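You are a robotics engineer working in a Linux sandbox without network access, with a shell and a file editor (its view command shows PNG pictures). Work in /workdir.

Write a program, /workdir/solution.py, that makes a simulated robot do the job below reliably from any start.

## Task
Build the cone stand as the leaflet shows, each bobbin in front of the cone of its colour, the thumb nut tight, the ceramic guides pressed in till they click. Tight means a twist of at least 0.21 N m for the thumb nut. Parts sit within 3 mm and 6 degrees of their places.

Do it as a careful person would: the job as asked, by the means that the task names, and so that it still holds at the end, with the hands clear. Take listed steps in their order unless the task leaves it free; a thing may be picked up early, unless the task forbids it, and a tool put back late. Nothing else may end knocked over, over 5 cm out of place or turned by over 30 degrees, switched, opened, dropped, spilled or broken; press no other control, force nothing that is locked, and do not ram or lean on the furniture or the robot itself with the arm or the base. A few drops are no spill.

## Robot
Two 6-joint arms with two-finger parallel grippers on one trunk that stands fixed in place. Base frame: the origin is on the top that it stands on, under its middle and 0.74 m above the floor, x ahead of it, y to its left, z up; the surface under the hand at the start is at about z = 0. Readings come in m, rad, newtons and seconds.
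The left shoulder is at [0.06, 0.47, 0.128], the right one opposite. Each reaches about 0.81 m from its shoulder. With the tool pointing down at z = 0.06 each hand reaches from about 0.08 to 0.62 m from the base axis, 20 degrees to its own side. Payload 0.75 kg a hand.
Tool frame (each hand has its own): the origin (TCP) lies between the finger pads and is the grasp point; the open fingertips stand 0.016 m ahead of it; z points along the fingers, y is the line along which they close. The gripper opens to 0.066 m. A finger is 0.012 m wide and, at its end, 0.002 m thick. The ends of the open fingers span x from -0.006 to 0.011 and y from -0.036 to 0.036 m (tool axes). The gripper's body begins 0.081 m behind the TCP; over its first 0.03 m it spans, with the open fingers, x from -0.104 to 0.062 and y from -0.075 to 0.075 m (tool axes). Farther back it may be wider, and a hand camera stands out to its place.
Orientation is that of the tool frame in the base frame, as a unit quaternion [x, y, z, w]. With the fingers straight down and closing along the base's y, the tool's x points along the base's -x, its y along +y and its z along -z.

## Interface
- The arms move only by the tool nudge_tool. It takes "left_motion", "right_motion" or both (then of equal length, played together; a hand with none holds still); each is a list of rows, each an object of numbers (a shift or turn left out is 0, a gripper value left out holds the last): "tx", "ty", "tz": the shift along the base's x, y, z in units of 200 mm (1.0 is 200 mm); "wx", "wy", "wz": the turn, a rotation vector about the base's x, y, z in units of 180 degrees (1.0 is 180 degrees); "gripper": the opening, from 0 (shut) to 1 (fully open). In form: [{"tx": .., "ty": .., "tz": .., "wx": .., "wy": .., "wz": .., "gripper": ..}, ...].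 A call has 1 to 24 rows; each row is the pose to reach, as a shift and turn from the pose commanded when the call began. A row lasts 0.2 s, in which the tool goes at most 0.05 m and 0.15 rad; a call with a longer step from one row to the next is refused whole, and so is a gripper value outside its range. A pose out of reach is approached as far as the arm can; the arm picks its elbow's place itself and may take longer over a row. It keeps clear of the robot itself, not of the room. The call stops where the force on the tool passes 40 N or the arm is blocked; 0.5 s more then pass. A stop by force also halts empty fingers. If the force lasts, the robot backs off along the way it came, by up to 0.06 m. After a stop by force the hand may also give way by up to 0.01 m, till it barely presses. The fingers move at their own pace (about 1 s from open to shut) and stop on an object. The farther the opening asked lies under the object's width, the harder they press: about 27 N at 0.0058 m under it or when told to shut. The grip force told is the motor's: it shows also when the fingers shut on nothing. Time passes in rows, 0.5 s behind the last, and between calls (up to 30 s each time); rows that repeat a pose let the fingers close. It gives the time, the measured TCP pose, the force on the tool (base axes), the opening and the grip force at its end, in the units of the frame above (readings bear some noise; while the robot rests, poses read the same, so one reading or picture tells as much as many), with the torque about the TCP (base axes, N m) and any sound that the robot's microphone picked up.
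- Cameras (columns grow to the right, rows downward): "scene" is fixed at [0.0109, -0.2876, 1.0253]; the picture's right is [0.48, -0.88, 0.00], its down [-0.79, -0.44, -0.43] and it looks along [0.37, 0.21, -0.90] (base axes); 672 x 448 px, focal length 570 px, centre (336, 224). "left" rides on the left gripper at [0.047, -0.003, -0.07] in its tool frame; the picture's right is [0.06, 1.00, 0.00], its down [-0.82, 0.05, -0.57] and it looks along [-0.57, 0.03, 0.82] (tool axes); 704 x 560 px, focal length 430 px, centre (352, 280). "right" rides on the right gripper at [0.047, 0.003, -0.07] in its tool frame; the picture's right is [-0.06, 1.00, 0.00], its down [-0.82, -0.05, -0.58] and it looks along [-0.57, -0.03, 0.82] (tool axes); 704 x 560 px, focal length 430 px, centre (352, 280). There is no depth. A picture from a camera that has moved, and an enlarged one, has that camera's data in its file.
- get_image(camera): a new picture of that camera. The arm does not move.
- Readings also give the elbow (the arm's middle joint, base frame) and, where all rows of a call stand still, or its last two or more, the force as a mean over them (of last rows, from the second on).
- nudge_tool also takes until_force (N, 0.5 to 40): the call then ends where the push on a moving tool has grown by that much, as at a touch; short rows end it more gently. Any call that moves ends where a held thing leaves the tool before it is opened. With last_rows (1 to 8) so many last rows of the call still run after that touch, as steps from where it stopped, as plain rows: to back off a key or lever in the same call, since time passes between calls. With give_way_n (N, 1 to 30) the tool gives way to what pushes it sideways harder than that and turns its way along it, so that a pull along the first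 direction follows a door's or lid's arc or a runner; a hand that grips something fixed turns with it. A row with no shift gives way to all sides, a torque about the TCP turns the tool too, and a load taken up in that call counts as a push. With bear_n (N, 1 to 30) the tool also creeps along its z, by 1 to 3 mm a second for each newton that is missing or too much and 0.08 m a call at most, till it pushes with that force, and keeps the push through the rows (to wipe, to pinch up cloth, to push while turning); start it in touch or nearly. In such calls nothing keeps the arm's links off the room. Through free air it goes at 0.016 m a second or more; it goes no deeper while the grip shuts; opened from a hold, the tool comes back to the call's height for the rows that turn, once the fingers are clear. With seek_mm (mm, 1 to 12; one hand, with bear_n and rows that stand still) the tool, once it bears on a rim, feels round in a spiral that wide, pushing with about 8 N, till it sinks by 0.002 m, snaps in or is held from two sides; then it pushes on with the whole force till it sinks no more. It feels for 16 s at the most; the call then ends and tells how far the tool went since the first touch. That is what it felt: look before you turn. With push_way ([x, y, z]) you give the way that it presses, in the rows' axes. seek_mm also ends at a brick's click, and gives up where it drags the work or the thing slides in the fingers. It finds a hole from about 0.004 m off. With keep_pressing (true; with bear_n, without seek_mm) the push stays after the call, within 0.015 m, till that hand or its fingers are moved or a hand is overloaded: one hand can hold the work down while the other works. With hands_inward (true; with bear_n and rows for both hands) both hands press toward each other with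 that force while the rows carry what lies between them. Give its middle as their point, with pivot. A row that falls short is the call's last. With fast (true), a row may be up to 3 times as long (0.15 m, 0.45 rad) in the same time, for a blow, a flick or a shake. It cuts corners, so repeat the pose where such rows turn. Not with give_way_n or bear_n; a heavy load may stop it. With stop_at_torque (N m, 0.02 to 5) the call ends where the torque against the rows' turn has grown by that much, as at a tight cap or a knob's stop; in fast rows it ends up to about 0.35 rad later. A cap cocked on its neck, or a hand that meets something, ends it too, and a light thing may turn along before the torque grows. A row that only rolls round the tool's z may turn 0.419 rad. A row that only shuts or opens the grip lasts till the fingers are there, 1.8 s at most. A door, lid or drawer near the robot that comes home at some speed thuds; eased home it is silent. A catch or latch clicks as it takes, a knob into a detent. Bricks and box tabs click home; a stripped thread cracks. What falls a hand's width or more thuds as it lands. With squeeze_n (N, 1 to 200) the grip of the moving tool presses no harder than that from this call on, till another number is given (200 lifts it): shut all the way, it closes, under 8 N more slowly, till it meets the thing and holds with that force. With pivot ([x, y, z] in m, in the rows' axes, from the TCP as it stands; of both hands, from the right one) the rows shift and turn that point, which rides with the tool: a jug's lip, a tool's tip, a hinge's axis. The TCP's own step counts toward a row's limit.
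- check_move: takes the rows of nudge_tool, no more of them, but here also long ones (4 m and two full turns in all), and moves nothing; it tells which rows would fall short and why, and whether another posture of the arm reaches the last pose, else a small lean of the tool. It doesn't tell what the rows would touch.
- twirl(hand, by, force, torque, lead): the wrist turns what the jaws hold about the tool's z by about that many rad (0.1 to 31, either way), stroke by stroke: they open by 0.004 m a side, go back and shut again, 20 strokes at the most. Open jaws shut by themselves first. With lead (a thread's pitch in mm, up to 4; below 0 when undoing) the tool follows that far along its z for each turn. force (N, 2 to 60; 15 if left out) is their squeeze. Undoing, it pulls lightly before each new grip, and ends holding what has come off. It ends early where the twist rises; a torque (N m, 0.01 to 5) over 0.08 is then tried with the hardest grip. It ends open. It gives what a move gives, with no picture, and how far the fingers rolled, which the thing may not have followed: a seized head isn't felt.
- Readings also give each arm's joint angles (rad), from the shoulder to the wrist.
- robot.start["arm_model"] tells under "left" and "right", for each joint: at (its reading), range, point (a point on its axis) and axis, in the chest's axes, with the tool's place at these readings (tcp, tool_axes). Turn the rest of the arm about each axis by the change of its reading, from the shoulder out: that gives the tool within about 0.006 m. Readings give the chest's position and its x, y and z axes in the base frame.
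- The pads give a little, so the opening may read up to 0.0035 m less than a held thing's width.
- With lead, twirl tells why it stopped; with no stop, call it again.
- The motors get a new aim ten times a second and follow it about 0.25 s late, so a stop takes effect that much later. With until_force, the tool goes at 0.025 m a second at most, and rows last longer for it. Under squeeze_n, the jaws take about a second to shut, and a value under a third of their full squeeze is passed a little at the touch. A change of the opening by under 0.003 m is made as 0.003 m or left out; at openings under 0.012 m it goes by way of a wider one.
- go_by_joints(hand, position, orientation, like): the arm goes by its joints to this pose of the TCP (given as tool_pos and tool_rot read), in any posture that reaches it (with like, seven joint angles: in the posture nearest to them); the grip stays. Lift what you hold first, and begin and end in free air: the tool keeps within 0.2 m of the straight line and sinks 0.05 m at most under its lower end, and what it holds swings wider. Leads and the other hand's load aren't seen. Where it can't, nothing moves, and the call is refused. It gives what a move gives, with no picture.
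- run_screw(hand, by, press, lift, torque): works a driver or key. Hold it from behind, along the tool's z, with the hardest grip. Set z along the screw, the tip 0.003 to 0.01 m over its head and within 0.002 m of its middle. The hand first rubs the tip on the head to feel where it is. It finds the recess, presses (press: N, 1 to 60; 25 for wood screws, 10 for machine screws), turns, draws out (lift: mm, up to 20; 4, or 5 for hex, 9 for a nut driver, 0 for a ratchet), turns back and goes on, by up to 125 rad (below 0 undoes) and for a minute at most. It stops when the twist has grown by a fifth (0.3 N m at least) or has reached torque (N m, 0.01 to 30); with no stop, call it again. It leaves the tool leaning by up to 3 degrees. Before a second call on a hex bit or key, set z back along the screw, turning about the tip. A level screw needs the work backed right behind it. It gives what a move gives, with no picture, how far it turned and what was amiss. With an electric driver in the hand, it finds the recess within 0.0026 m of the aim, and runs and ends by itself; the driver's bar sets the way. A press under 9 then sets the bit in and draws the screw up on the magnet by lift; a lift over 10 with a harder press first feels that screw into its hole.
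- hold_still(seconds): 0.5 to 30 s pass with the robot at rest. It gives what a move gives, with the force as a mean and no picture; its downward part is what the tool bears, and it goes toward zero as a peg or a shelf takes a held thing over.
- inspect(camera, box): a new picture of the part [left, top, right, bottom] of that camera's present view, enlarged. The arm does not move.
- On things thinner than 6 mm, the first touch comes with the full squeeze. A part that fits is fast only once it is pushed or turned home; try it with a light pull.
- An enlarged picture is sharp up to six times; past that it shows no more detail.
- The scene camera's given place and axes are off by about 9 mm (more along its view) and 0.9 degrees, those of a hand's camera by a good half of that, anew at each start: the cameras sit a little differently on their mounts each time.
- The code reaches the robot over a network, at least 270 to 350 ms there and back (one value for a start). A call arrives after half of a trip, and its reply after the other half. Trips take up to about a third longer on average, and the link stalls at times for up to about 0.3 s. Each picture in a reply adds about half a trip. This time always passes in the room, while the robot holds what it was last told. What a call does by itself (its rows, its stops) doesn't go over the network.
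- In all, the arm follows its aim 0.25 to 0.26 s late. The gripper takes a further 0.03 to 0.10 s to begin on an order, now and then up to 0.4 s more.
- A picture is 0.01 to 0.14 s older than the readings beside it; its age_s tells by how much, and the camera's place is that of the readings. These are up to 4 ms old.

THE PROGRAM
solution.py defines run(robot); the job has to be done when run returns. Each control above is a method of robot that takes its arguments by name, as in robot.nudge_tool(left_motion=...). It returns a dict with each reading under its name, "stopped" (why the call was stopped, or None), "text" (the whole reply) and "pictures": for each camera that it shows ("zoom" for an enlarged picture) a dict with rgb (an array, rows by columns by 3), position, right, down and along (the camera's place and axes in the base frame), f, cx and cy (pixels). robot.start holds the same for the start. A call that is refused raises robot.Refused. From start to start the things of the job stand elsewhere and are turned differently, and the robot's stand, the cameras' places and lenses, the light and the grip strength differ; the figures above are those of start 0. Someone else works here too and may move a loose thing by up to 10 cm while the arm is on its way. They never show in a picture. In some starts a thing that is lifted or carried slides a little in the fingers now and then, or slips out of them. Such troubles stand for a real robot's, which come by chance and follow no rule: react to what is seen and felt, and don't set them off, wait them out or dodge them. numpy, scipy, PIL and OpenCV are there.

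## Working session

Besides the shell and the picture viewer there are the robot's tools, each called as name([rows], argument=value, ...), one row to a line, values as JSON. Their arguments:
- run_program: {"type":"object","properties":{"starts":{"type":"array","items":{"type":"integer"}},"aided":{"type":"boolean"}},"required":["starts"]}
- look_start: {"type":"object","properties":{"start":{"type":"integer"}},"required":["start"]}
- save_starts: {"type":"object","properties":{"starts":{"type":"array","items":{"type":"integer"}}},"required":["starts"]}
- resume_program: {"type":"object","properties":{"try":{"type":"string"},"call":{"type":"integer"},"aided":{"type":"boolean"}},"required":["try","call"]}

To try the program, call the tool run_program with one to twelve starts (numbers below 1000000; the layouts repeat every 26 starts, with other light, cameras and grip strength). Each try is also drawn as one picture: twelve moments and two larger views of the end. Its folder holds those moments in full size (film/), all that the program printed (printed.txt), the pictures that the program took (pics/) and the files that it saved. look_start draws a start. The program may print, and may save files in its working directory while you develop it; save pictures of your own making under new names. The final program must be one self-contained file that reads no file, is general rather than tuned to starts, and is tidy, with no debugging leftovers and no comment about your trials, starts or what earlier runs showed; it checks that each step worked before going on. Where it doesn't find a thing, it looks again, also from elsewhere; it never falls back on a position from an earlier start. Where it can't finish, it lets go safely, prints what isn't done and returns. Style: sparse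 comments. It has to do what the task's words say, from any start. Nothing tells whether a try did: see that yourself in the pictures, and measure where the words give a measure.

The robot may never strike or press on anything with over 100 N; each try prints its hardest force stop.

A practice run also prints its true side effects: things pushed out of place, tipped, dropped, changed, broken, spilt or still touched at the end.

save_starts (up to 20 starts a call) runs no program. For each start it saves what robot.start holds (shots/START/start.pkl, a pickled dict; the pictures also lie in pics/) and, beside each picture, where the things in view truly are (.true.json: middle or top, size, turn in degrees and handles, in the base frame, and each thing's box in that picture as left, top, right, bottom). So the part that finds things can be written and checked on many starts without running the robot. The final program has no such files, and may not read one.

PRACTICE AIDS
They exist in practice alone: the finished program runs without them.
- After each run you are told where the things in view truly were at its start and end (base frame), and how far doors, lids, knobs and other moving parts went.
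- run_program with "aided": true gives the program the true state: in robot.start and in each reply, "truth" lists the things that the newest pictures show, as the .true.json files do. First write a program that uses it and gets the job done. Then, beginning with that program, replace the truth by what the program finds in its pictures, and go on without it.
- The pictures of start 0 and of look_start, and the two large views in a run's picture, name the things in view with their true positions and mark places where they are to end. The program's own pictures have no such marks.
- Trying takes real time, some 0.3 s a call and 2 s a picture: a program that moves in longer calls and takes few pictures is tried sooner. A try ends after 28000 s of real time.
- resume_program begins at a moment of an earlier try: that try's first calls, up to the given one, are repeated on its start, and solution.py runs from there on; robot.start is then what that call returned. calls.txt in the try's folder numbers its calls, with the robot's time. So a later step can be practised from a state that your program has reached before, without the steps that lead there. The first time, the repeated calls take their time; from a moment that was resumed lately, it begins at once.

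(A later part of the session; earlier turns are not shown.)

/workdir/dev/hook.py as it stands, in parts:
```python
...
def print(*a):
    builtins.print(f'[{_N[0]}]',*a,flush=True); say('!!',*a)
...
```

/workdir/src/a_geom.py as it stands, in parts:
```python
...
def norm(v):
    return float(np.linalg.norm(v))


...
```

```bash
cd /workdir && grep -l "left the tool" runs/*/printed.txt runs/*/log.txt; grep -h -B6 -A14 -m1 "left the tool" runs/024_start42/log.txt | sed 's/np.float64//g' | cut -c1-200; echo; for d in runs/025_start* runs/024_start*; do echo -n "$d: "; grep -h "recheck moved" $d/log.txt | python3 -c "
import sys,re,numpy as np
o=[]
for l in sys.stdin:
    m=re.findall(r'\[([^\]]*)\]',l); d=np.array(m[1].split(),float); r=np.array(m[2].split(),float)
    if np.linalg.norm(d)>6 or np.linalg.norm(r)>7: o.append(f\"{m[0]}:{l.split('moved')[1].split()[0]} {np.linalg.norm(d):.0f}mm {np.linalg.norm(r):.0f}d\")
print(*o,sep=', ')"; done
```

```text
runs/019_start13/printed.txt
runs/024_start42/printed.txt
runs/019_start13/log.txt
runs/024_start42/log.txt
plan spindle left Seat tilt 23 take -48 at [374.  88.  60.] 1.5s
  [181] track 0.83 z1.1 0.2s left91 spin79 MISS right tray 0.08 MISS guide 0.26
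      182 go miss [-0.4  0.4  1.4] [-0.   0.2 -0. ] F [ 2. -2.  3.] 23.8
  [183] track 0.81 z1.0 0.2s left88 spin76 MISS right tray 0.12 MISS guide 0.34
      184 go miss [ 0.2  0.  -0.7] [ 0.   0.  -0.1] F [ 1. -2.  2.] 23.8
  185 grip 8.8
!! >> nudge_tool stopped in row 5 (left hand): the held thing left the tool; the commanded p None
!! the spindle slipped in the fingers; trying again
  187 grip 0.0
  188 grip 18.0
  [191] track 0.87 z1.5 0.2s base77 left85 cone90 cone76
   [191] trials spindle r0.04 3.1s [(0.61, 0), (0.52, 1), (0.45, 90), (0.35, 83)]
   [192] trials spindle r0.012 2.3s [(0.77, 0), (0.68, 0), (0.36, 90), (0.21, 74)]
  [192] FOUND spindle [373.  89.  61.] tilt 0 steel
plan spindle left Seat tilt 23 take -45 at [373.  89.  61.] 1.4s
  [194] track 0.77 z0.6 0.2s left92 spin77 MISS right tray 0.00
      195 go miss [-0.2 -0.4 -0.7] [ 0.1  0.  -0.1] F [-2.  1. -1.] 24.5
  [196] track 0.85 z1.0 0.3s left93 spin78 cone79 MISS right tray 0.02
      197 go miss [-0.6  0.2  0.8] [-0.1  0.2 -0.2] F [-1. -0.  2.] 24.5
  198 grip 8.8
!! no free way for the left hand; trying again

runs/025_start106: 
runs/025_start109: 201:spindle 6mm 4d
runs/025_start110: 216:felt 1mm 12d
runs/025_start111: 
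runs/025_start112: 222:felt 14mm 5d
runs/025_start114: 64:bobbin 3mm 8d
runs/025_start116: 
runs/025_start120: 66:bobbin 1mm 7d, 189:spindle 6mm 3d, 204:spindle 6mm 4d, 313:spindle 7mm 6d, 413:spindle 9mm 7d, 511:felt 1mm 15d
runs/025_start123: 
runs/025_start125: 
runs/025_start126: 
runs/025_start128: 
runs/024_start28: 230:felt 4mm 10d, 235:felt 23mm 3d
runs/024_start31: 
runs/024_start33: 
runs/024_start39: 
runs/024_start42: 157:base 50mm 5d, 271:dish 9mm 4d
runs/024_start50: 
```

```bash
cd /workdir && for d in runs/025_start* runs/024_start*; do echo -n "${d#runs/}: "; awk '/checkpoint base/{f=1} f' $d/log.txt | grep "FOUND\|checkpoint" | grep -B1 FOUND | grep -v "^--" | sed 's/== checkpoint \([a-z0-9]*\).*/(\1)/; s/ FOUND//; s/  */ /g' | tr '\n' ' ' | cut -c1-330; echo; done
```

```text
025_start106: (bobbin0)  [49] bobbin [ 354. -325. 13.] tilt 0 blue 

025_start109: 
025_start110: (bobbin0)  [48] bobbin [ 366. -337. 13.] tilt 0 blue (bobbin1)  [83] guide [ 346. -274. 18.] tilt 90 white 

025_start111: (bobbin1)  [73] guide [ 331. -401. 18.] tilt 90 white (guidearm0)  [374] guide [ 329. -398. 18.] tilt 90 white (nut0)  [463] nut [217. 13. 30.] tilt 90 black  [494] guide [ 330. -397. 17.] tilt 90 white  [524] nut [ 224. -449. 15.] tilt 86 black  [547] nut [ 224. -440. 15.] tilt 86 black  [568] nut [ 224. -448. 15.] tilt 86 blac

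025_start112: 
025_start114: 
025_start116: 
025_start120: (bobbin0)  [50] bobbin [ 334. -348. 13.] tilt 0 blue (spindle1)  [422] spindle [149. 60. 4.] tilt 90 steel 

025_start123: (holder1)  [290] holder [262. 334. 13.] tilt 97 white 

025_start125: (bobbin1)  [92] bobbin [ 416. -381. 12.] tilt 0 blue 

025_start126: 
025_start128: 
024_start28: (bobbin0)  [53] bobbin [ 355. -326. 13.] tilt 0 blue (felt0)  [260] felt [276. 212. 12.] tilt 12 red  [280] felt [180. 110. 3.] tilt 0 red 

024_start31: (holder1)  [332] holder [467. 81. 12.] tilt 97 None  [338] holder [500. 11. 12.] tilt 97 white 

024_start33: (base)  [61] base [ 212. -130. 21.] tilt 0 olive  [75] base [ 210. -131. 21.] tilt 0 olive 

024_start39: 
024_start42: (base)  [34] guide [ 338. -235. 21.] tilt 0 white  [35] spindle [414. 130. 53.] tilt 0 steel  [51] left tray [340. 218. 16.] tilt 0 wood (bobbin0)  [54] bobbin [ 336. -348. 13.] tilt 0 blue  [55] guide [ 317. -309. 17.] tilt 90 white (bobbin1)  [95] guide [ 318. -307. 18.] tilt 90 white (spindle0)  [119] left tray [318. 196. 16.

024_start50: (guide1)  [626] guide [ 335. -216. 9.] tilt 90 white 
```

```bash
cd /workdir; ls; wc -l src/*; ls dev
```

```text
dev
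old
pics
runs
shots
solution.py
src
src_024
src_025
start0
v
      0 src/__pycache__
    289 src/a_geom.py
    134 src/b_parts.py
    105 src/c_belief.py
    291 src/d_vision.py
    271 src/e_arm.py
    248 src/f_eyes.py
    132 src/g_hands.py
    111 src/h_find.py
    185 src/i_plan.py
    254 src/j_handle.py
    304 src/k_job.py
   2324 total
__pycache__
build.py
data.py
dims.py
dips.py
e1.py
e10.py
e11.py
e12.py
e13.py
e2.py
e3.py
e4.py
e5.py
e6.py
e7.py
e8.py
e9.py
edit.py
fk.py
geo0.py
hook.py
lay.py
mont.py
noise.py
off.py
ov.py
plot.py
refit.py
sim.py
t1.py
t10.py
t11.py
t12.py
t13.py
t14.py
t15.py
t16.py
t17.py
t18.py
t19.py
t2.py
t26.py
t3.py
t4.py
t5.py
t6.py
t7.py
t8.py
t8b.py
t9.py
vis.py
xl.py
zall.py
zm.pywc: src/__pycache__: Is a directory
```

```bash
cd /workdir; cat src/a_geom.py src/b_parts.py src/c_belief.py
```

```text
"""Builds the cone stand with two arms, steering by model fits in the hand cameras."""
import math
from copy import copy
from itertools import islice, product

import cv2
import numpy as np
from scipy.ndimage import map_coordinates
from scipy.spatial.transform import Rotation

MM = 1e-3
DEG = np.pi / 180
EX, EY, EZ = np.eye(3)


# ---------------------------------------------------------------- poses

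def unit(v):
    return v / np.maximum(np.linalg.norm(v, axis=-1, keepdims=True), 1e-12)


def norm(v):
    return float(np.linalg.norm(v))


def wrap(a, period=2 * np.pi):
    return (a + period / 2) % period - period / 2


def rot(v):
    x, y, z = map(float, v)
    angle = math.sqrt(x * x + y * y + z * z) + 1e-12
    c, s, k = math.cos(angle), math.sin(angle) / angle, 2 * (math.sin(angle / 2) / angle) ** 2
    return np.array([[c + k * x * x, k * x * y - s * z, k * x * z + s * y],
                     [k * x * y + s * z, c + k * y * y, k * y * z - s * x],
                     [k * x * z - s * y, k * y * z + s * x, c + k * z * z]])


def rotvec(R):
    return Rotation.from_matrix(R).as_rotvec()


def pose(p=(0, 0, 0), R=None):
    T = np.eye(4)
    T[:3, 3] = p
    if R is not None:
        T[:3, :3] = R
    return T


def inv(T):
    return pose(-T[:3, :3].T @ T[:3, 3], T[:3, :3].T)


def apply(T, P):
    return np.asarray(P) @ T[:3, :3].T + T[:3, 3]


def shifted(T, d):
    """Shifts by d[:3] and turns by d[3:] about the pose's own origin, in the outer axes."""
    return pose(T[:3, 3] + d[:3], rot(d[3:]) @ T[:3, :3])


def gap(A, B):
    """The step that takes B to A."""
    return np.r_[A[:3, 3] - B[:3, 3], rotvec(A[:3, :3] @ B[:3, :3].T)]


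def flat_pose(x, y, z, yaw=0.0):
    return pose((x, y, z), rot(EZ * yaw))


def yaw_of(T):
    return float(np.arctan2(T[1, 0], T[0, 0]))


def turn_onto(a, b):
    axis = np.cross(a, b)
    angle = np.arctan2(norm(axis), a @ b)
    if norm(axis) < 1e-9:
        axis = np.cross(a, EX if abs(a[0]) < 0.9 else EY)
    return rot(unit(axis) * angle)


def angle_between(a, b):
    return float(np.arctan2(norm(np.cross(a, b)), a @ b))


def cross_matrix(v):
    return np.array([[0, -v[2], v[1]], [v[2], 0, -v[0]], [-v[1], v[0], 0]])


def hand_axes(heading, tilt=0.0):
    """Fingers down, the camera looking towards the heading; a tilt swings the fingers that way too."""
    return rot(EZ * heading) @ rot(-EY * tilt) @ np.diag([-1.0, 1, -1])


def spaced(low, high, step):
    return np.linspace(low, high, int(np.ceil(abs(high - low) / step - 1e-9)) + 1)


# ---------------------------------------------------------------- solids

class Lathe:
    """A solid of revolution about z. Profile rows are (radius, height, edge weight) in mm, run anticlockwise."""

    def __init__(self, profile, at=(0, 0, 0)):
        rows = np.array(profile, float)
        self.r, self.z, self.weight = rows[:, 0] * MM, rows[:, 1] * MM, rows[:, 2]
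        self.at = np.array(at, float) * MM
        self.dr, self.dz = np.roll(self.r, -1) - self.r, np.roll(self.z, -1) - self.z
        self.centre = self.at + EZ * (self.z.max() + self.z.min()) / 2
        self.radius = np.hypot(self.r.max(), np.ptp(self.z) / 2)

    def edges(self, eye, step):
        eye = eye - self.at
        out = []
        for r, z, w in zip(self.r, self.z, self.weight):
            if w > 0:
                a = np.linspace(0, 2 * np.pi, int(np.clip(2 * np.pi * r / step, 14, 72)), endpoint=False)
                c, s, o = np.cos(a), np.sin(a), np.ones_like(a)
                out.append(np.c_[r * c, r * s, z * o, -s, c, 0 * o, w * o])
        away, bearing = np.hypot(eye[0], eye[1]), np.arctan2(eye[1], eye[0])
        for r, z, dr, dz in zip(self.r, self.z, self.dr, self.dz):
            if dz < 2.5 * MM:
                continue
            cosine = (r + dr / dz * (eye[2] - z)) / max(away, 1e-9)
            if abs(cosine) < 0.97:
                n = int(np.clip(dz / step, 1, 40))
                t = (np.arange(n) + 0.5) / n
                for a in (bearing + np.arccos(cosine), bearing - np.arccos(cosine)):
                    c, s = np.cos(a), np.sin(a)
                    along = unit(np.array([dr * c, dr * s, dz]))
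                    out.append(np.c_[(r + dr * t) * c, (r + dr * t) * s, z + dz * t, np.tile(along, (n, 1)), np.ones(n)])
        out = np.vstack(out) if out else np.zeros((0, 7))
        out[:, :3] += self.at
        return out

    def hit(self, eye, D):
        """For rays eye + t D: the least t at which they meet the solid."""
        e = eye - self.at
        a2, b2, c2 = (D[:, :2] ** 2).sum(1)[:, None], (D[:, :2] @ e[:2])[:, None], e[:2] @ e[:2]
        dz = D[:, 2:3]
        steep = np.abs(self.dz) > 1e-6
        k = self.dr[steep] / self.dz[steep]
        r0 = self.r[steep] + k * (e[2] - self.z[steep])
        a, b, c = a2 - (k * dz) ** 2, b2 - r0 * k * dz, c2 - r0 ** 2
        best = np.full(len(D), np.inf)
        with np.errstate(all='ignore'):
            root = np.sqrt(b * b - a * c)
            for t in ((-b - root) / a, (-b + root) / a):
                s = (e[2] + t * dz - self.z[steep]) / self.dz[steep]
                best = np.minimum(best, np.where((s >= 0) & (s <= 1) & (t > 0), t, np.inf).min(1))
            if not steep.all():
                t = (self.z[~steep] - e[2]) / dz
                s = (np.sqrt(a2 * t * t + 2 * b2 * t + c2) - self.r[~steep]) / self.dr[~steep]
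                best = np.minimum(best, np.where((s >= 0) & (s <= 1) & (t > 0), t, np.inf).min(1))
        return best

    def distance(self, P):
        """From the outer wall and the ends; the bore counts as solid."""
        P = P - self.at
        r, z = np.hypot(P[:, 0], P[:, 1]), P[:, 2]
        top = self.z.argmax() + 1
        side = r - np.interp(z, self.z[1:top], self.r[1:top])
        ends = np.maximum(self.z.min() - z, z - self.z.max())
        return np.hypot(np.maximum(side, 0), np.maximum(ends, 0)) + np.minimum(np.maximum(side, ends), 0)

    def skin(self, step):
        out = []
        for r, z, dr, dz in zip(self.r, self.z, self.dr, self.dz):
            for t in spaced(0, 1, step / max(np.hypot(dr, dz), 1e-6))[:-1]:
                a = spaced(0, 2 * np.pi, step / max(r + dr * t, step))[:-1]
                out.append(np.c_[np.cos(a), np.sin(a), 0 * a] * (r + dr * t) + EZ * (z + dz * t))
        return np.vstack(out) + self.at


class Box:
    """A block with rounded edges, in mm. Weights are those of its outline, its inner creases and its foot."""

    def __init__(self, low, high, rounding=0.0, weights=(1, 0.5, 0.5)):
        low, high = np.array(low, float) * MM, np.array(high, float) * MM
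        self.centre, self.half = (low + high) / 2, (high - low) / 2
        self.rounding, self.weights = rounding * MM, weights
        self.radius = norm(self.half)

    def edges(self, eye, step):
        eye = eye - self.centre
        core = self.half - self.rounding
        out = [np.zeros((0, 7))]
        for k in range(3):
            i, j = (k + 1) % 3, (k + 2) % 3
            if core[k] < 1.2 * MM:
                continue
            n = int(np.clip(2 * core[k] / step, 1, 40))
            for si in (-1, 1):
                for sj in (-1, 1):
                    u, v = si * eye[i] - core[i], sj * eye[j] - core[j]
                    faces = int(u > self.rounding) + int(v > self.rounding)
                    if faces == 0:
                        continue
                    foot = (i == 2 and si < 0) or (j == 2 and sj < 0)
                    w = self.weights[2 if foot else faces - 1]
                    if w == 0:
                        continue
                    normal = unit(np.array([1.0, 1.0] if faces == 2 else [abs(v), abs(u)]))
                    rows = np.zeros((n, 7))
                    rows[:, k] = ((np.arange(n) + 0.5) / n * 2 - 1) * core[k]
                    rows[:, i] = si * (core[i] + self.rounding * normal[0])
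                    rows[:, j] = sj * (core[j] + self.rounding * normal[1])
                    rows[:, 3 + k], rows[:, 6] = 1, w
                    out.append(rows)
        out = np.vstack(out)
        out[:, :3] += self.centre
        return out

    def hit(self, eye, D):
        half = self.half - 0.45 * self.rounding
        with np.errstate(all='ignore'):
            a, b = (self.centre - half - eye) / D, (self.centre + half - eye) / D
        near, far = np.minimum(a, b).max(1), np.maximum(a, b).min(1)
        return np.where((near < far) & (near > 0), near, np.inf)

    def distance(self, P):
        d = np.abs(P - self.centre) - self.half
        return np.linalg.norm(np.maximum(d, 0), axis=1) + np.minimum(d.max(1), 0)

    def skin(self, step):
        P = np.stack(np.meshgrid(*[spaced(-h, h, step) for h in self.half]), -1).reshape(-1, 3)
        return P[(np.abs(P) > self.half - 1e-9).any(1)] + self.centre


class Wire:
    """A chain of straight edges, in mm."""

    def __init__(self, *points):
        self.points = np.array(points, float) * MM
        self.centre = self.points.mean(0)

    def edges(self, eye, step):
        out = []
        for a, b in zip(self.points[:-1], self.points[1:]):
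            n = int(np.clip(norm(b - a) / step, 1, 25))
            t = (np.arange(n)[:, None] + 0.5) / n
            out.append(np.c_[a + t * (b - a), np.tile(unit(b - a), (n, 1)), np.ones(n)])
        return np.vstack(out)


class Shape:
    """Solids, and marks that show as edges but hide nothing."""

    def __init__(self, *solids, marks=()):
        self.solids, self.marks = solids, tuple(marks)
        self.skin = np.vstack([s.skin(7 * MM) for s in solids]) if solids else np.zeros((1, 3))
        self.low, self.high = self.skin.min(0), self.skin.max(0)
        self.centre = (self.low + self.high) / 2
        self.radius = float(np.linalg.norm(self.skin - self.centre, axis=1).max()) + MM

    def edges(self, eye, depth_step):
        return np.vstack([s.edges(eye, depth_step * norm(eye - s.centre)) for s in self.solids + self.marks])

    def hit(self, eye, D):
        best = np.full(len(D), np.inf)
        length2 = (D * D).sum(1)
        for s in self.solids:
            c = s.centre - eye
            close = np.flatnonzero(c @ c - (D @ c) ** 2 / length2 < s.radius ** 2)
            if len(close):
                best[close] = np.minimum(best[close], s.hit(eye, D[close]))
        return best

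    def distance(self, P):
        return np.min([s.distance(P) for s in self.solids], 0)


class Squashed(Shape):
    """A soft shape, pressed to a share of its width along one way."""

    def __init__(self, shape, way, share):
        super().__init__(*shape.solids)
        self.press = np.eye(3) - (1 - share) * np.outer(way, way)
        self.undo = np.linalg.inv(self.press)

    def edges(self, eye, depth_step):
        e = super().edges(self.undo @ eye, depth_step)
        return np.c_[e[:, :3] @ self.press, unit(e[:, 3:6] @ self.press), e[:, 6]]

    def hit(self, eye, D):
        return super().hit(self.undo @ eye, D @ self.undo)
# ---------------------------------------------------------------- the kit, in mm

TRAY_TOP, PLATE_TOP = 9, 14.1
BOSSES, PINS, SOCKET = ((-68, 10), (68, 10)), ((-26, -45), (26, -45)), (0, 10)


def block(x, y, half, top):
    return Box((x - half, y - half, TRAY_TOP), (x + half, y + half, top), 0.7, (1, 0.7, 0.7))


def peg(x, y, radius, top):
    return Lathe([(0, TRAY_TOP, 0), (radius, TRAY_TOP, 0), (radius, top, 0), (0, top, 0)], (x, y, 0))


def base_shape():
    z, y, wall, hole = PLATE_TOP, SOCKET[1], 14.3, 7.3
    boss = [(5.25, z, 0), (15, z, 0.5), (13, 31.5, 0.7), (12.5, 32, 0), (5.85, 32, 0), (5.25, 31.4, 1)]
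    pin = [(0, z, 0), (2.6, z, 0.3), (2.6, 29, 0), (1.7, 30, 0.5), (0, 30, 0)]
    return Shape(Box((-120, -65, 1), (120, 65, z), 4.6, (1, 0, 0.3)),
                 *[Lathe(boss, (*at, 0)) for at in BOSSES], *[Lathe(pin, (*at, 0)) for at in PINS],
                 Box((-wall, y - wall, z), (-hole, y + wall, 42), 0.8), Box((hole, y - wall, z), (wall, y + wall, 42), 0.8),
                 Box((-hole, y - wall, z), (hole, y - hole, 42), 0.8), Box((-hole, y + hole, z), (hole, y + wall, 42), 0.8),
                 marks=[Box((-118.6, -63.6, 0), (118.6, 63.6, 1), 0, (0, 0, 0.5))])


def turned(*profile):
    return Shape(Lathe(profile))


def circle(radius, x, y, z):
    return Lathe([(radius, z, 1), (radius, z, 0)], (x, y, 0))


SHAPES = {
    'base': base_shape(),
    'left tray': Shape(Box((-120, -125, 0), (120, 125, TRAY_TOP), 1), block(0, -90, 13.6, 31), block(80, -90, 13.6, 31),
                       *[peg(x, y, 4, 14) for x, y in ((0, -5), (0, 85), (-78, 48), (-78, 105), (85, -5), (85, 85))],
                       peg(-82, -96, 12, 17), peg(-82, -18, 12, 17)),
    'right tray': Shape(Box((-125, -120, 0), (115, 120, TRAY_TOP), 1), block(75, -70, 16.6, 39),
                        block(0, 25, 9, 18), block(0, 80, 9, 18),
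                        *[Box((-100, y - 5, TRAY_TOP), (-50, y + 5, 17), 0.7) for y in (-35, 35)],
                        peg(0, -30, 2, 14), peg(0, -85, 2, 14), peg(70, 75, 3, 14), peg(70, 5, 7.5, 17)),
    'spindle': turned((0, 0, 0), (4, 0, 0.5), (5, 1, 0.5), (5, 104, 0.7), (4, 105, 1), (0, 105, 0)),
    'dish': turned((5.55, 0, 0), (28.3, 0, 0), (29, 0.7, 1), (29, 11, 1), (26.2, 11, 0.5), (26.2, 4.1, 0.3), (5.55, 4.1, 0.5)),
    'felt': turned((6.4, 0, 0), (23.3, 0, 0), (24, 0.7, 1), (24, 5.3, 1), (23.3, 6, 0.2), (6.4, 6, 0.2), (5.7, 5.3, 1), (5.7, 0.7, 0)),
    'holder': turned((6.2, 0, 0.3), (13.6, 0, 0), (14, 0.4, 1), (9.55, 35.3, 1), (8.8, 36, 0.3), (6.25, 36, 0.2), (5.5, 35.25, 1),
                     (5.5, 0.7, 0.7)),
    'cone': turned((14, 0, 0), (23, 0, 0), (25.2, 1.6, 0.5), (18.4, 69.8, 0.4), (16, 73, 0.3), (10.05, 73, 1), (9.05, 82, 1),
                   (6.3, 82, 1)),
    'bobbin': turned((3.05, 0, 0), (13, 0, 0.6), (13, 1.1, 0.4), (12.2, 1.1, 0.6), (12.2, 9.85, 0), (13, 9.85, 0.7), (13, 11, 0.7),
                     (11.7, 11, 1), (6, 11, 1), (3.05, 11, 0.7)),
    'mast': Shape(Box((-7, -7, 0), (7, 7, 200), 0.3, (1, 1, 1)), Box((-5, -5, 200), (5, 5, 207.4), 0.1, (1, 1, 0.5)),
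                  Lathe([(0, 207.4, 0), (3.9, 207.4, 0), (3.9, 223.2, 0.3), (2.95, 224.2, 1), (0, 224.2, 0)])),
    'guide arm': Shape(Box((-82, -12, 0), (82, 12, 9), 0.4, (1, 1, 1)),
                       marks=[circle(5.35, -68, 0, 9), circle(5.35, 68, 0, 9), Box((-5.7, -5.7, 9), (5.7, 5.7, 9), 0, (1, 1, 1))]),
    'washer': turned((5, 0, 0), (11.6, 0, 0), (12, 0.4, 1), (12, 3.6, 1), (11.6, 4, 0.5), (4.95, 4, 0.5), (4.5, 3.55, 1), (4.5, 0.4, 0)),
    'nut': turned((4.3, 0, 0), (10, 0, 0.5), (10, 6.4, 0), (15.9, 7, 1), (15.9, 17.6, 1), (15.3, 18.2, 0.3), (5, 18.2, 0.3), (4.3, 17.5, 1)),
    'guide': turned((2, 0, 0.5), (3.9, 0, 0.5), (4.65, 0.7, 1), (4.65, 7, 0.3), (8, 7, 1), (8, 15, 1), (7, 16, 0.4), (4, 16, 0.5),
                    (1.95, 13.1, 0.5)),
}

# Where each part belongs on its tray: kind, x, y, height of its foot, turn in degrees.
TRAYS = {
    'left tray': [('spindle', 0, -90, 9, 0), ('spindle', 80, -90, 9, 0), ('dish', 0, -5, 9, 0), ('dish', 0, 85, 9, 0),
                  ('felt', -82, -96, 17, 0), ('felt', -82, -18, 17, 0), ('holder', -78, 48, 9, 0),
                  ('holder', -78, 105, 9, 0), ('cone', 85, -5, 9, 0), ('cone', 85, 85, 9, 0)],
    'right tray': [('bobbin', 0, -30, 9, 0), ('bobbin', 0, -85, 9, 0), ('mast', 75, -70, 9, 0), ('guide arm', -75, 0, 17, 90),
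                   ('washer', 70, 5, 17, 0), ('nut', 70, 75, 9, 0), ('guide', 0, 25, 11, 0), ('guide', 0, 80, 11, 0)],
}

# Log colours beside the trays' wood: brightness, red less green, blue less green.
WOOD = np.array([5.1, 0.13, -0.31])
THREAD = {'brown': (-1.09, 0.35, -0.33), 'blue': (-1.12, -0.33, 0.61)}
COLOURS = {
    'base': {'olive': (-0.25, -0.02, -0.1)}, 'left tray': {'wood': (0, 0, 0)}, 'right tray': {'wood': (0, 0, 0)},
    'spindle': {'steel': (-0.45, -0.02, 0.08)}, 'mast': {'steel': (-0.55, -0.08, 0.14)},
    'dish': {'black': (-1.13, -0.09, 0.24)}, 'felt': {'red': (-0.8, 1.04, 0.12)}, 'holder': {'white': (-0.25, -0.04, 0.08)},
    'cone': THREAD, 'bobbin': {'brown': (-0.66, 0.16, -0.07), 'blue': (-0.62, -0.28, 0.47)},
    'guide arm': {'steel': (-0.04, -0.1, 0.22)}, 'washer': {'brass': (-0.77, 0.16, -0.56)},
    'nut': {'black': (-1.18, -0.08, 0.19)}, 'guide': {'white': (0.04, -0.06, 0.17)},
}

# The tilts, in degrees, at which a loose thing can rest.
TILTS = {'holder': (0, 97.1), 'guide': (0, 90, 180), 'cone': (0, 95.5), 'spindle': (0, 90), 'mast': (0, 90),
         'dish': (0, 90, 180), 'nut': (0, 90, 180), 'bobbin': (0, 90)}
# Too slender to stand free: how deep each stands in its block.
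SLENDER = {'spindle': 22, 'mast': 30}
# How far either way to try the heading of a thing that is not round.
HEADINGS = {'base': 90, 'left tray': 30, 'right tray': 30, 'mast': 180, 'guide arm': 90}


# How a part is held: height of the fingertips on it, its width there, and the turn after which it repeats (0: round).
HOLDS = {'bobbin': (5, 26, 0), 'spindle': (62, 10, 0), 'dish': (6.5, 58, 0), 'felt': (3, 48, 0), 'holder': (22, 22.5, 0),
         'cone': (55, 39.8, 0), 'mast': (155, 14, 90), 'guide arm': (4, 24, 180), 'washer': (2, 24, 0), 'nut': (9, 32, 0),
         'guide': (11, 15.8, 0)}
UPTURNED = {'guide': 9, 'nut': 13, 'dish': 4.5}
SQUEEZE = {'felt': 5}
PITCH = 1.25 * MM


def resting(shape, heading, tilt, x, y, level):
    """The pose at which a shape rests on a level with its middle over x, y."""
    R = rot(EZ * heading) @ rot(EY * tilt)
    middle = R @ shape.centre
    return pose((x - middle[0], y - middle[1], level - (shape.skin @ R[2]).min()), R)


# One finger in tool axes, y counted outwards from its tip's inner face.
FINGER_BACK = ((-21, 5.4, -39.4), (-1.4, 0, 16.7), (9.3, 0, 16.7))
FINGER_FRONT = ((9.9, 0.6, 13.7), (19.4, 22.8, -35))
FINGER_OUTLINE = ((-26, 6.7, -53.4), (-1.4, 0, 16.7), (9.3, 0, 16.7), (9.9, 0.6, 13.7), (19.4, 22.8, -35), (19.4, 90, -35), (-26, 160, -53.4))
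TIP = np.array([4, 0, 15]) * MM


def finger_points(points, opening, side):
    return (np.array(points, float) + EY * opening / 2 / MM) * (1, side, 1)


def finger_shape(opening):
    return Shape(marks=[Wire(*finger_points(line, opening, side)) for line in (FINGER_BACK, FINGER_FRONT) for side in (-1, 1)])


BODY_POINTS = np.vstack([Box(low, high).skin(13 * MM) for low, high in (
    ((-38, -75, -111), (38, 75, -81)), ((-108, -28, -165), (-38, 28, -83)),
    ((30, -14, -100), (64, 14, -62)), ((-40, -45, -215), (40, 45, -111)))])
FINGER_POINTS = np.array([(x, y, 16.7 - s) for s in (0, 3, 6, 10, 15, 21, 28, 36, 45, 55, 65, 75, 85)
                          for x in spaced(-1.4 - 0.35 * s, 9.3 + 0.2 * s, 4 + s / 8)
                          for y in spaced(0.096 * s, 2 + 0.42 * s, 4 + s / 8)])


def hand_points(opening):
    """Points on the gripper in tool axes, and the room that each should be given."""
    P = np.vstack([BODY_POINTS] + [finger_points(FINGER_POINTS, opening, side) * MM for side in (-1, 1)])
    return P, np.clip(0.07 * (10 * MM - P[:, 2]), 0, 7 * MM)
# ---------------------------------------------------------------- what is believed

def doubt(shift, turn=0.0, pivot=(0, 0, 0)):
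    """The covariance of a pose that may be off by so many mm and degrees, turning about a point beside its origin."""
    L = np.diag(np.r_[np.ones(3) * shift * MM, np.ones(3) * turn * DEG])
    L[:3, 3:] = cross_matrix(pivot) @ L[3:, 3:]
    return L @ L.T


class Belief:
    """One Kalman filter over the errors of all frames: joints, hands, cameras and things."""

    def __init__(self):
        self.frames, self.P = [], np.zeros((0, 0))

    def add(self, frame):
        self.frames.append(frame)
        self.P = np.pad(self.P, (0, 6))
        return slice(len(self.P) - 6, len(self.P))

    def factor(self, H):
        """Writes the errors H x as L z with z of unit spread; G z is then the error of all frames."""
        scale = np.tile(np.repeat([1.0, 0.05], 3), len(H) // 6)[:, None]
        PH = self.P @ (H * scale).T
        value, axes = np.linalg.eigh(H * scale @ PH)
        keep = value > (0.01 * MM) ** 2
        size, axes = np.sqrt(value[keep]), axes[:, keep]
        return axes * size / scale, PH @ axes / size

    def update(self, G, z, cov):
        step = G @ z
        for frame in self.frames:
            frame.correct(step[frame.slot])
        self.P -= G @ (np.eye(len(z)) - cov) @ G.T


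class Frame:
    """A pose that rides on a parent. Its error is a shift and a turn in the parent's axes."""

    def __init__(self, belief, parent, local, cov):
        self.belief, self.slot = belief, belief.add(self)
        self.reset(parent, local, cov)

    def reset(self, parent, local, cov):
        self.parent, self.local = parent, local.copy()
        self.fade(0.0, cov)

    def fade(self, kept, cov):
        P = self.belief.P
        P[self.slot] *= kept
        P[:, self.slot] *= kept
        P[self.slot, self.slot] += cov

    def loosen(self, cov):
        self.fade(1.0, cov)

    def tie(self, M):
        """Adds M x to this frame's error."""
        P = self.belief.P
        P[self.slot] += M @ P
        P[:, self.slot] += P @ M.T

    def correct(self, step):
        self.local = shifted(self.local, step)

    @property
    def T(self):
        return self.local if self.parent is None else self.parent.T @ self.local

    def motion(self, point):
        """How a point on this frame moves and turns with the errors of all frames."""
        if self.parent is None:
            M, R = np.zeros((6, len(self.belief.P))), np.eye(3)
        else:
            M, R = self.parent.motion(point), self.parent.T[:3, :3]
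        M[:, self.slot] += np.block([[R, cross_matrix(self.T[:3, 3] - point) @ R], [0 * R, R]])
        return M

    def rides_on(self, frame):
        return self is frame or (isinstance(self.parent, Frame) and self.parent.rides_on(frame))


class Thing(Frame):
    def __init__(self, belief, kind):
        super().__init__(belief, None, np.eye(4), doubt(0))
        self.kind, self.shape = kind, SHAPES.get(kind)
        self.large = kind in ('base', 'left tray', 'right tray')
        self.known = self.fitted = self.sought = False
        self.colour = self.arm = self.home = None
        self.support = 0.0

    def put(self, T, cov, parent=None):
        self.reset(parent, T if parent is None else inv(parent.T) @ T, cov)
        self.known = True

    def at(self, x=0.0, y=0.0, z=0.0):
        return apply(self.T, np.array([x, y, z]) * MM)

    @property
    def axis(self):
        return self.T[:3, 2]

    @property
    def middle(self):
        return apply(self.T, self.shape.centre)
```

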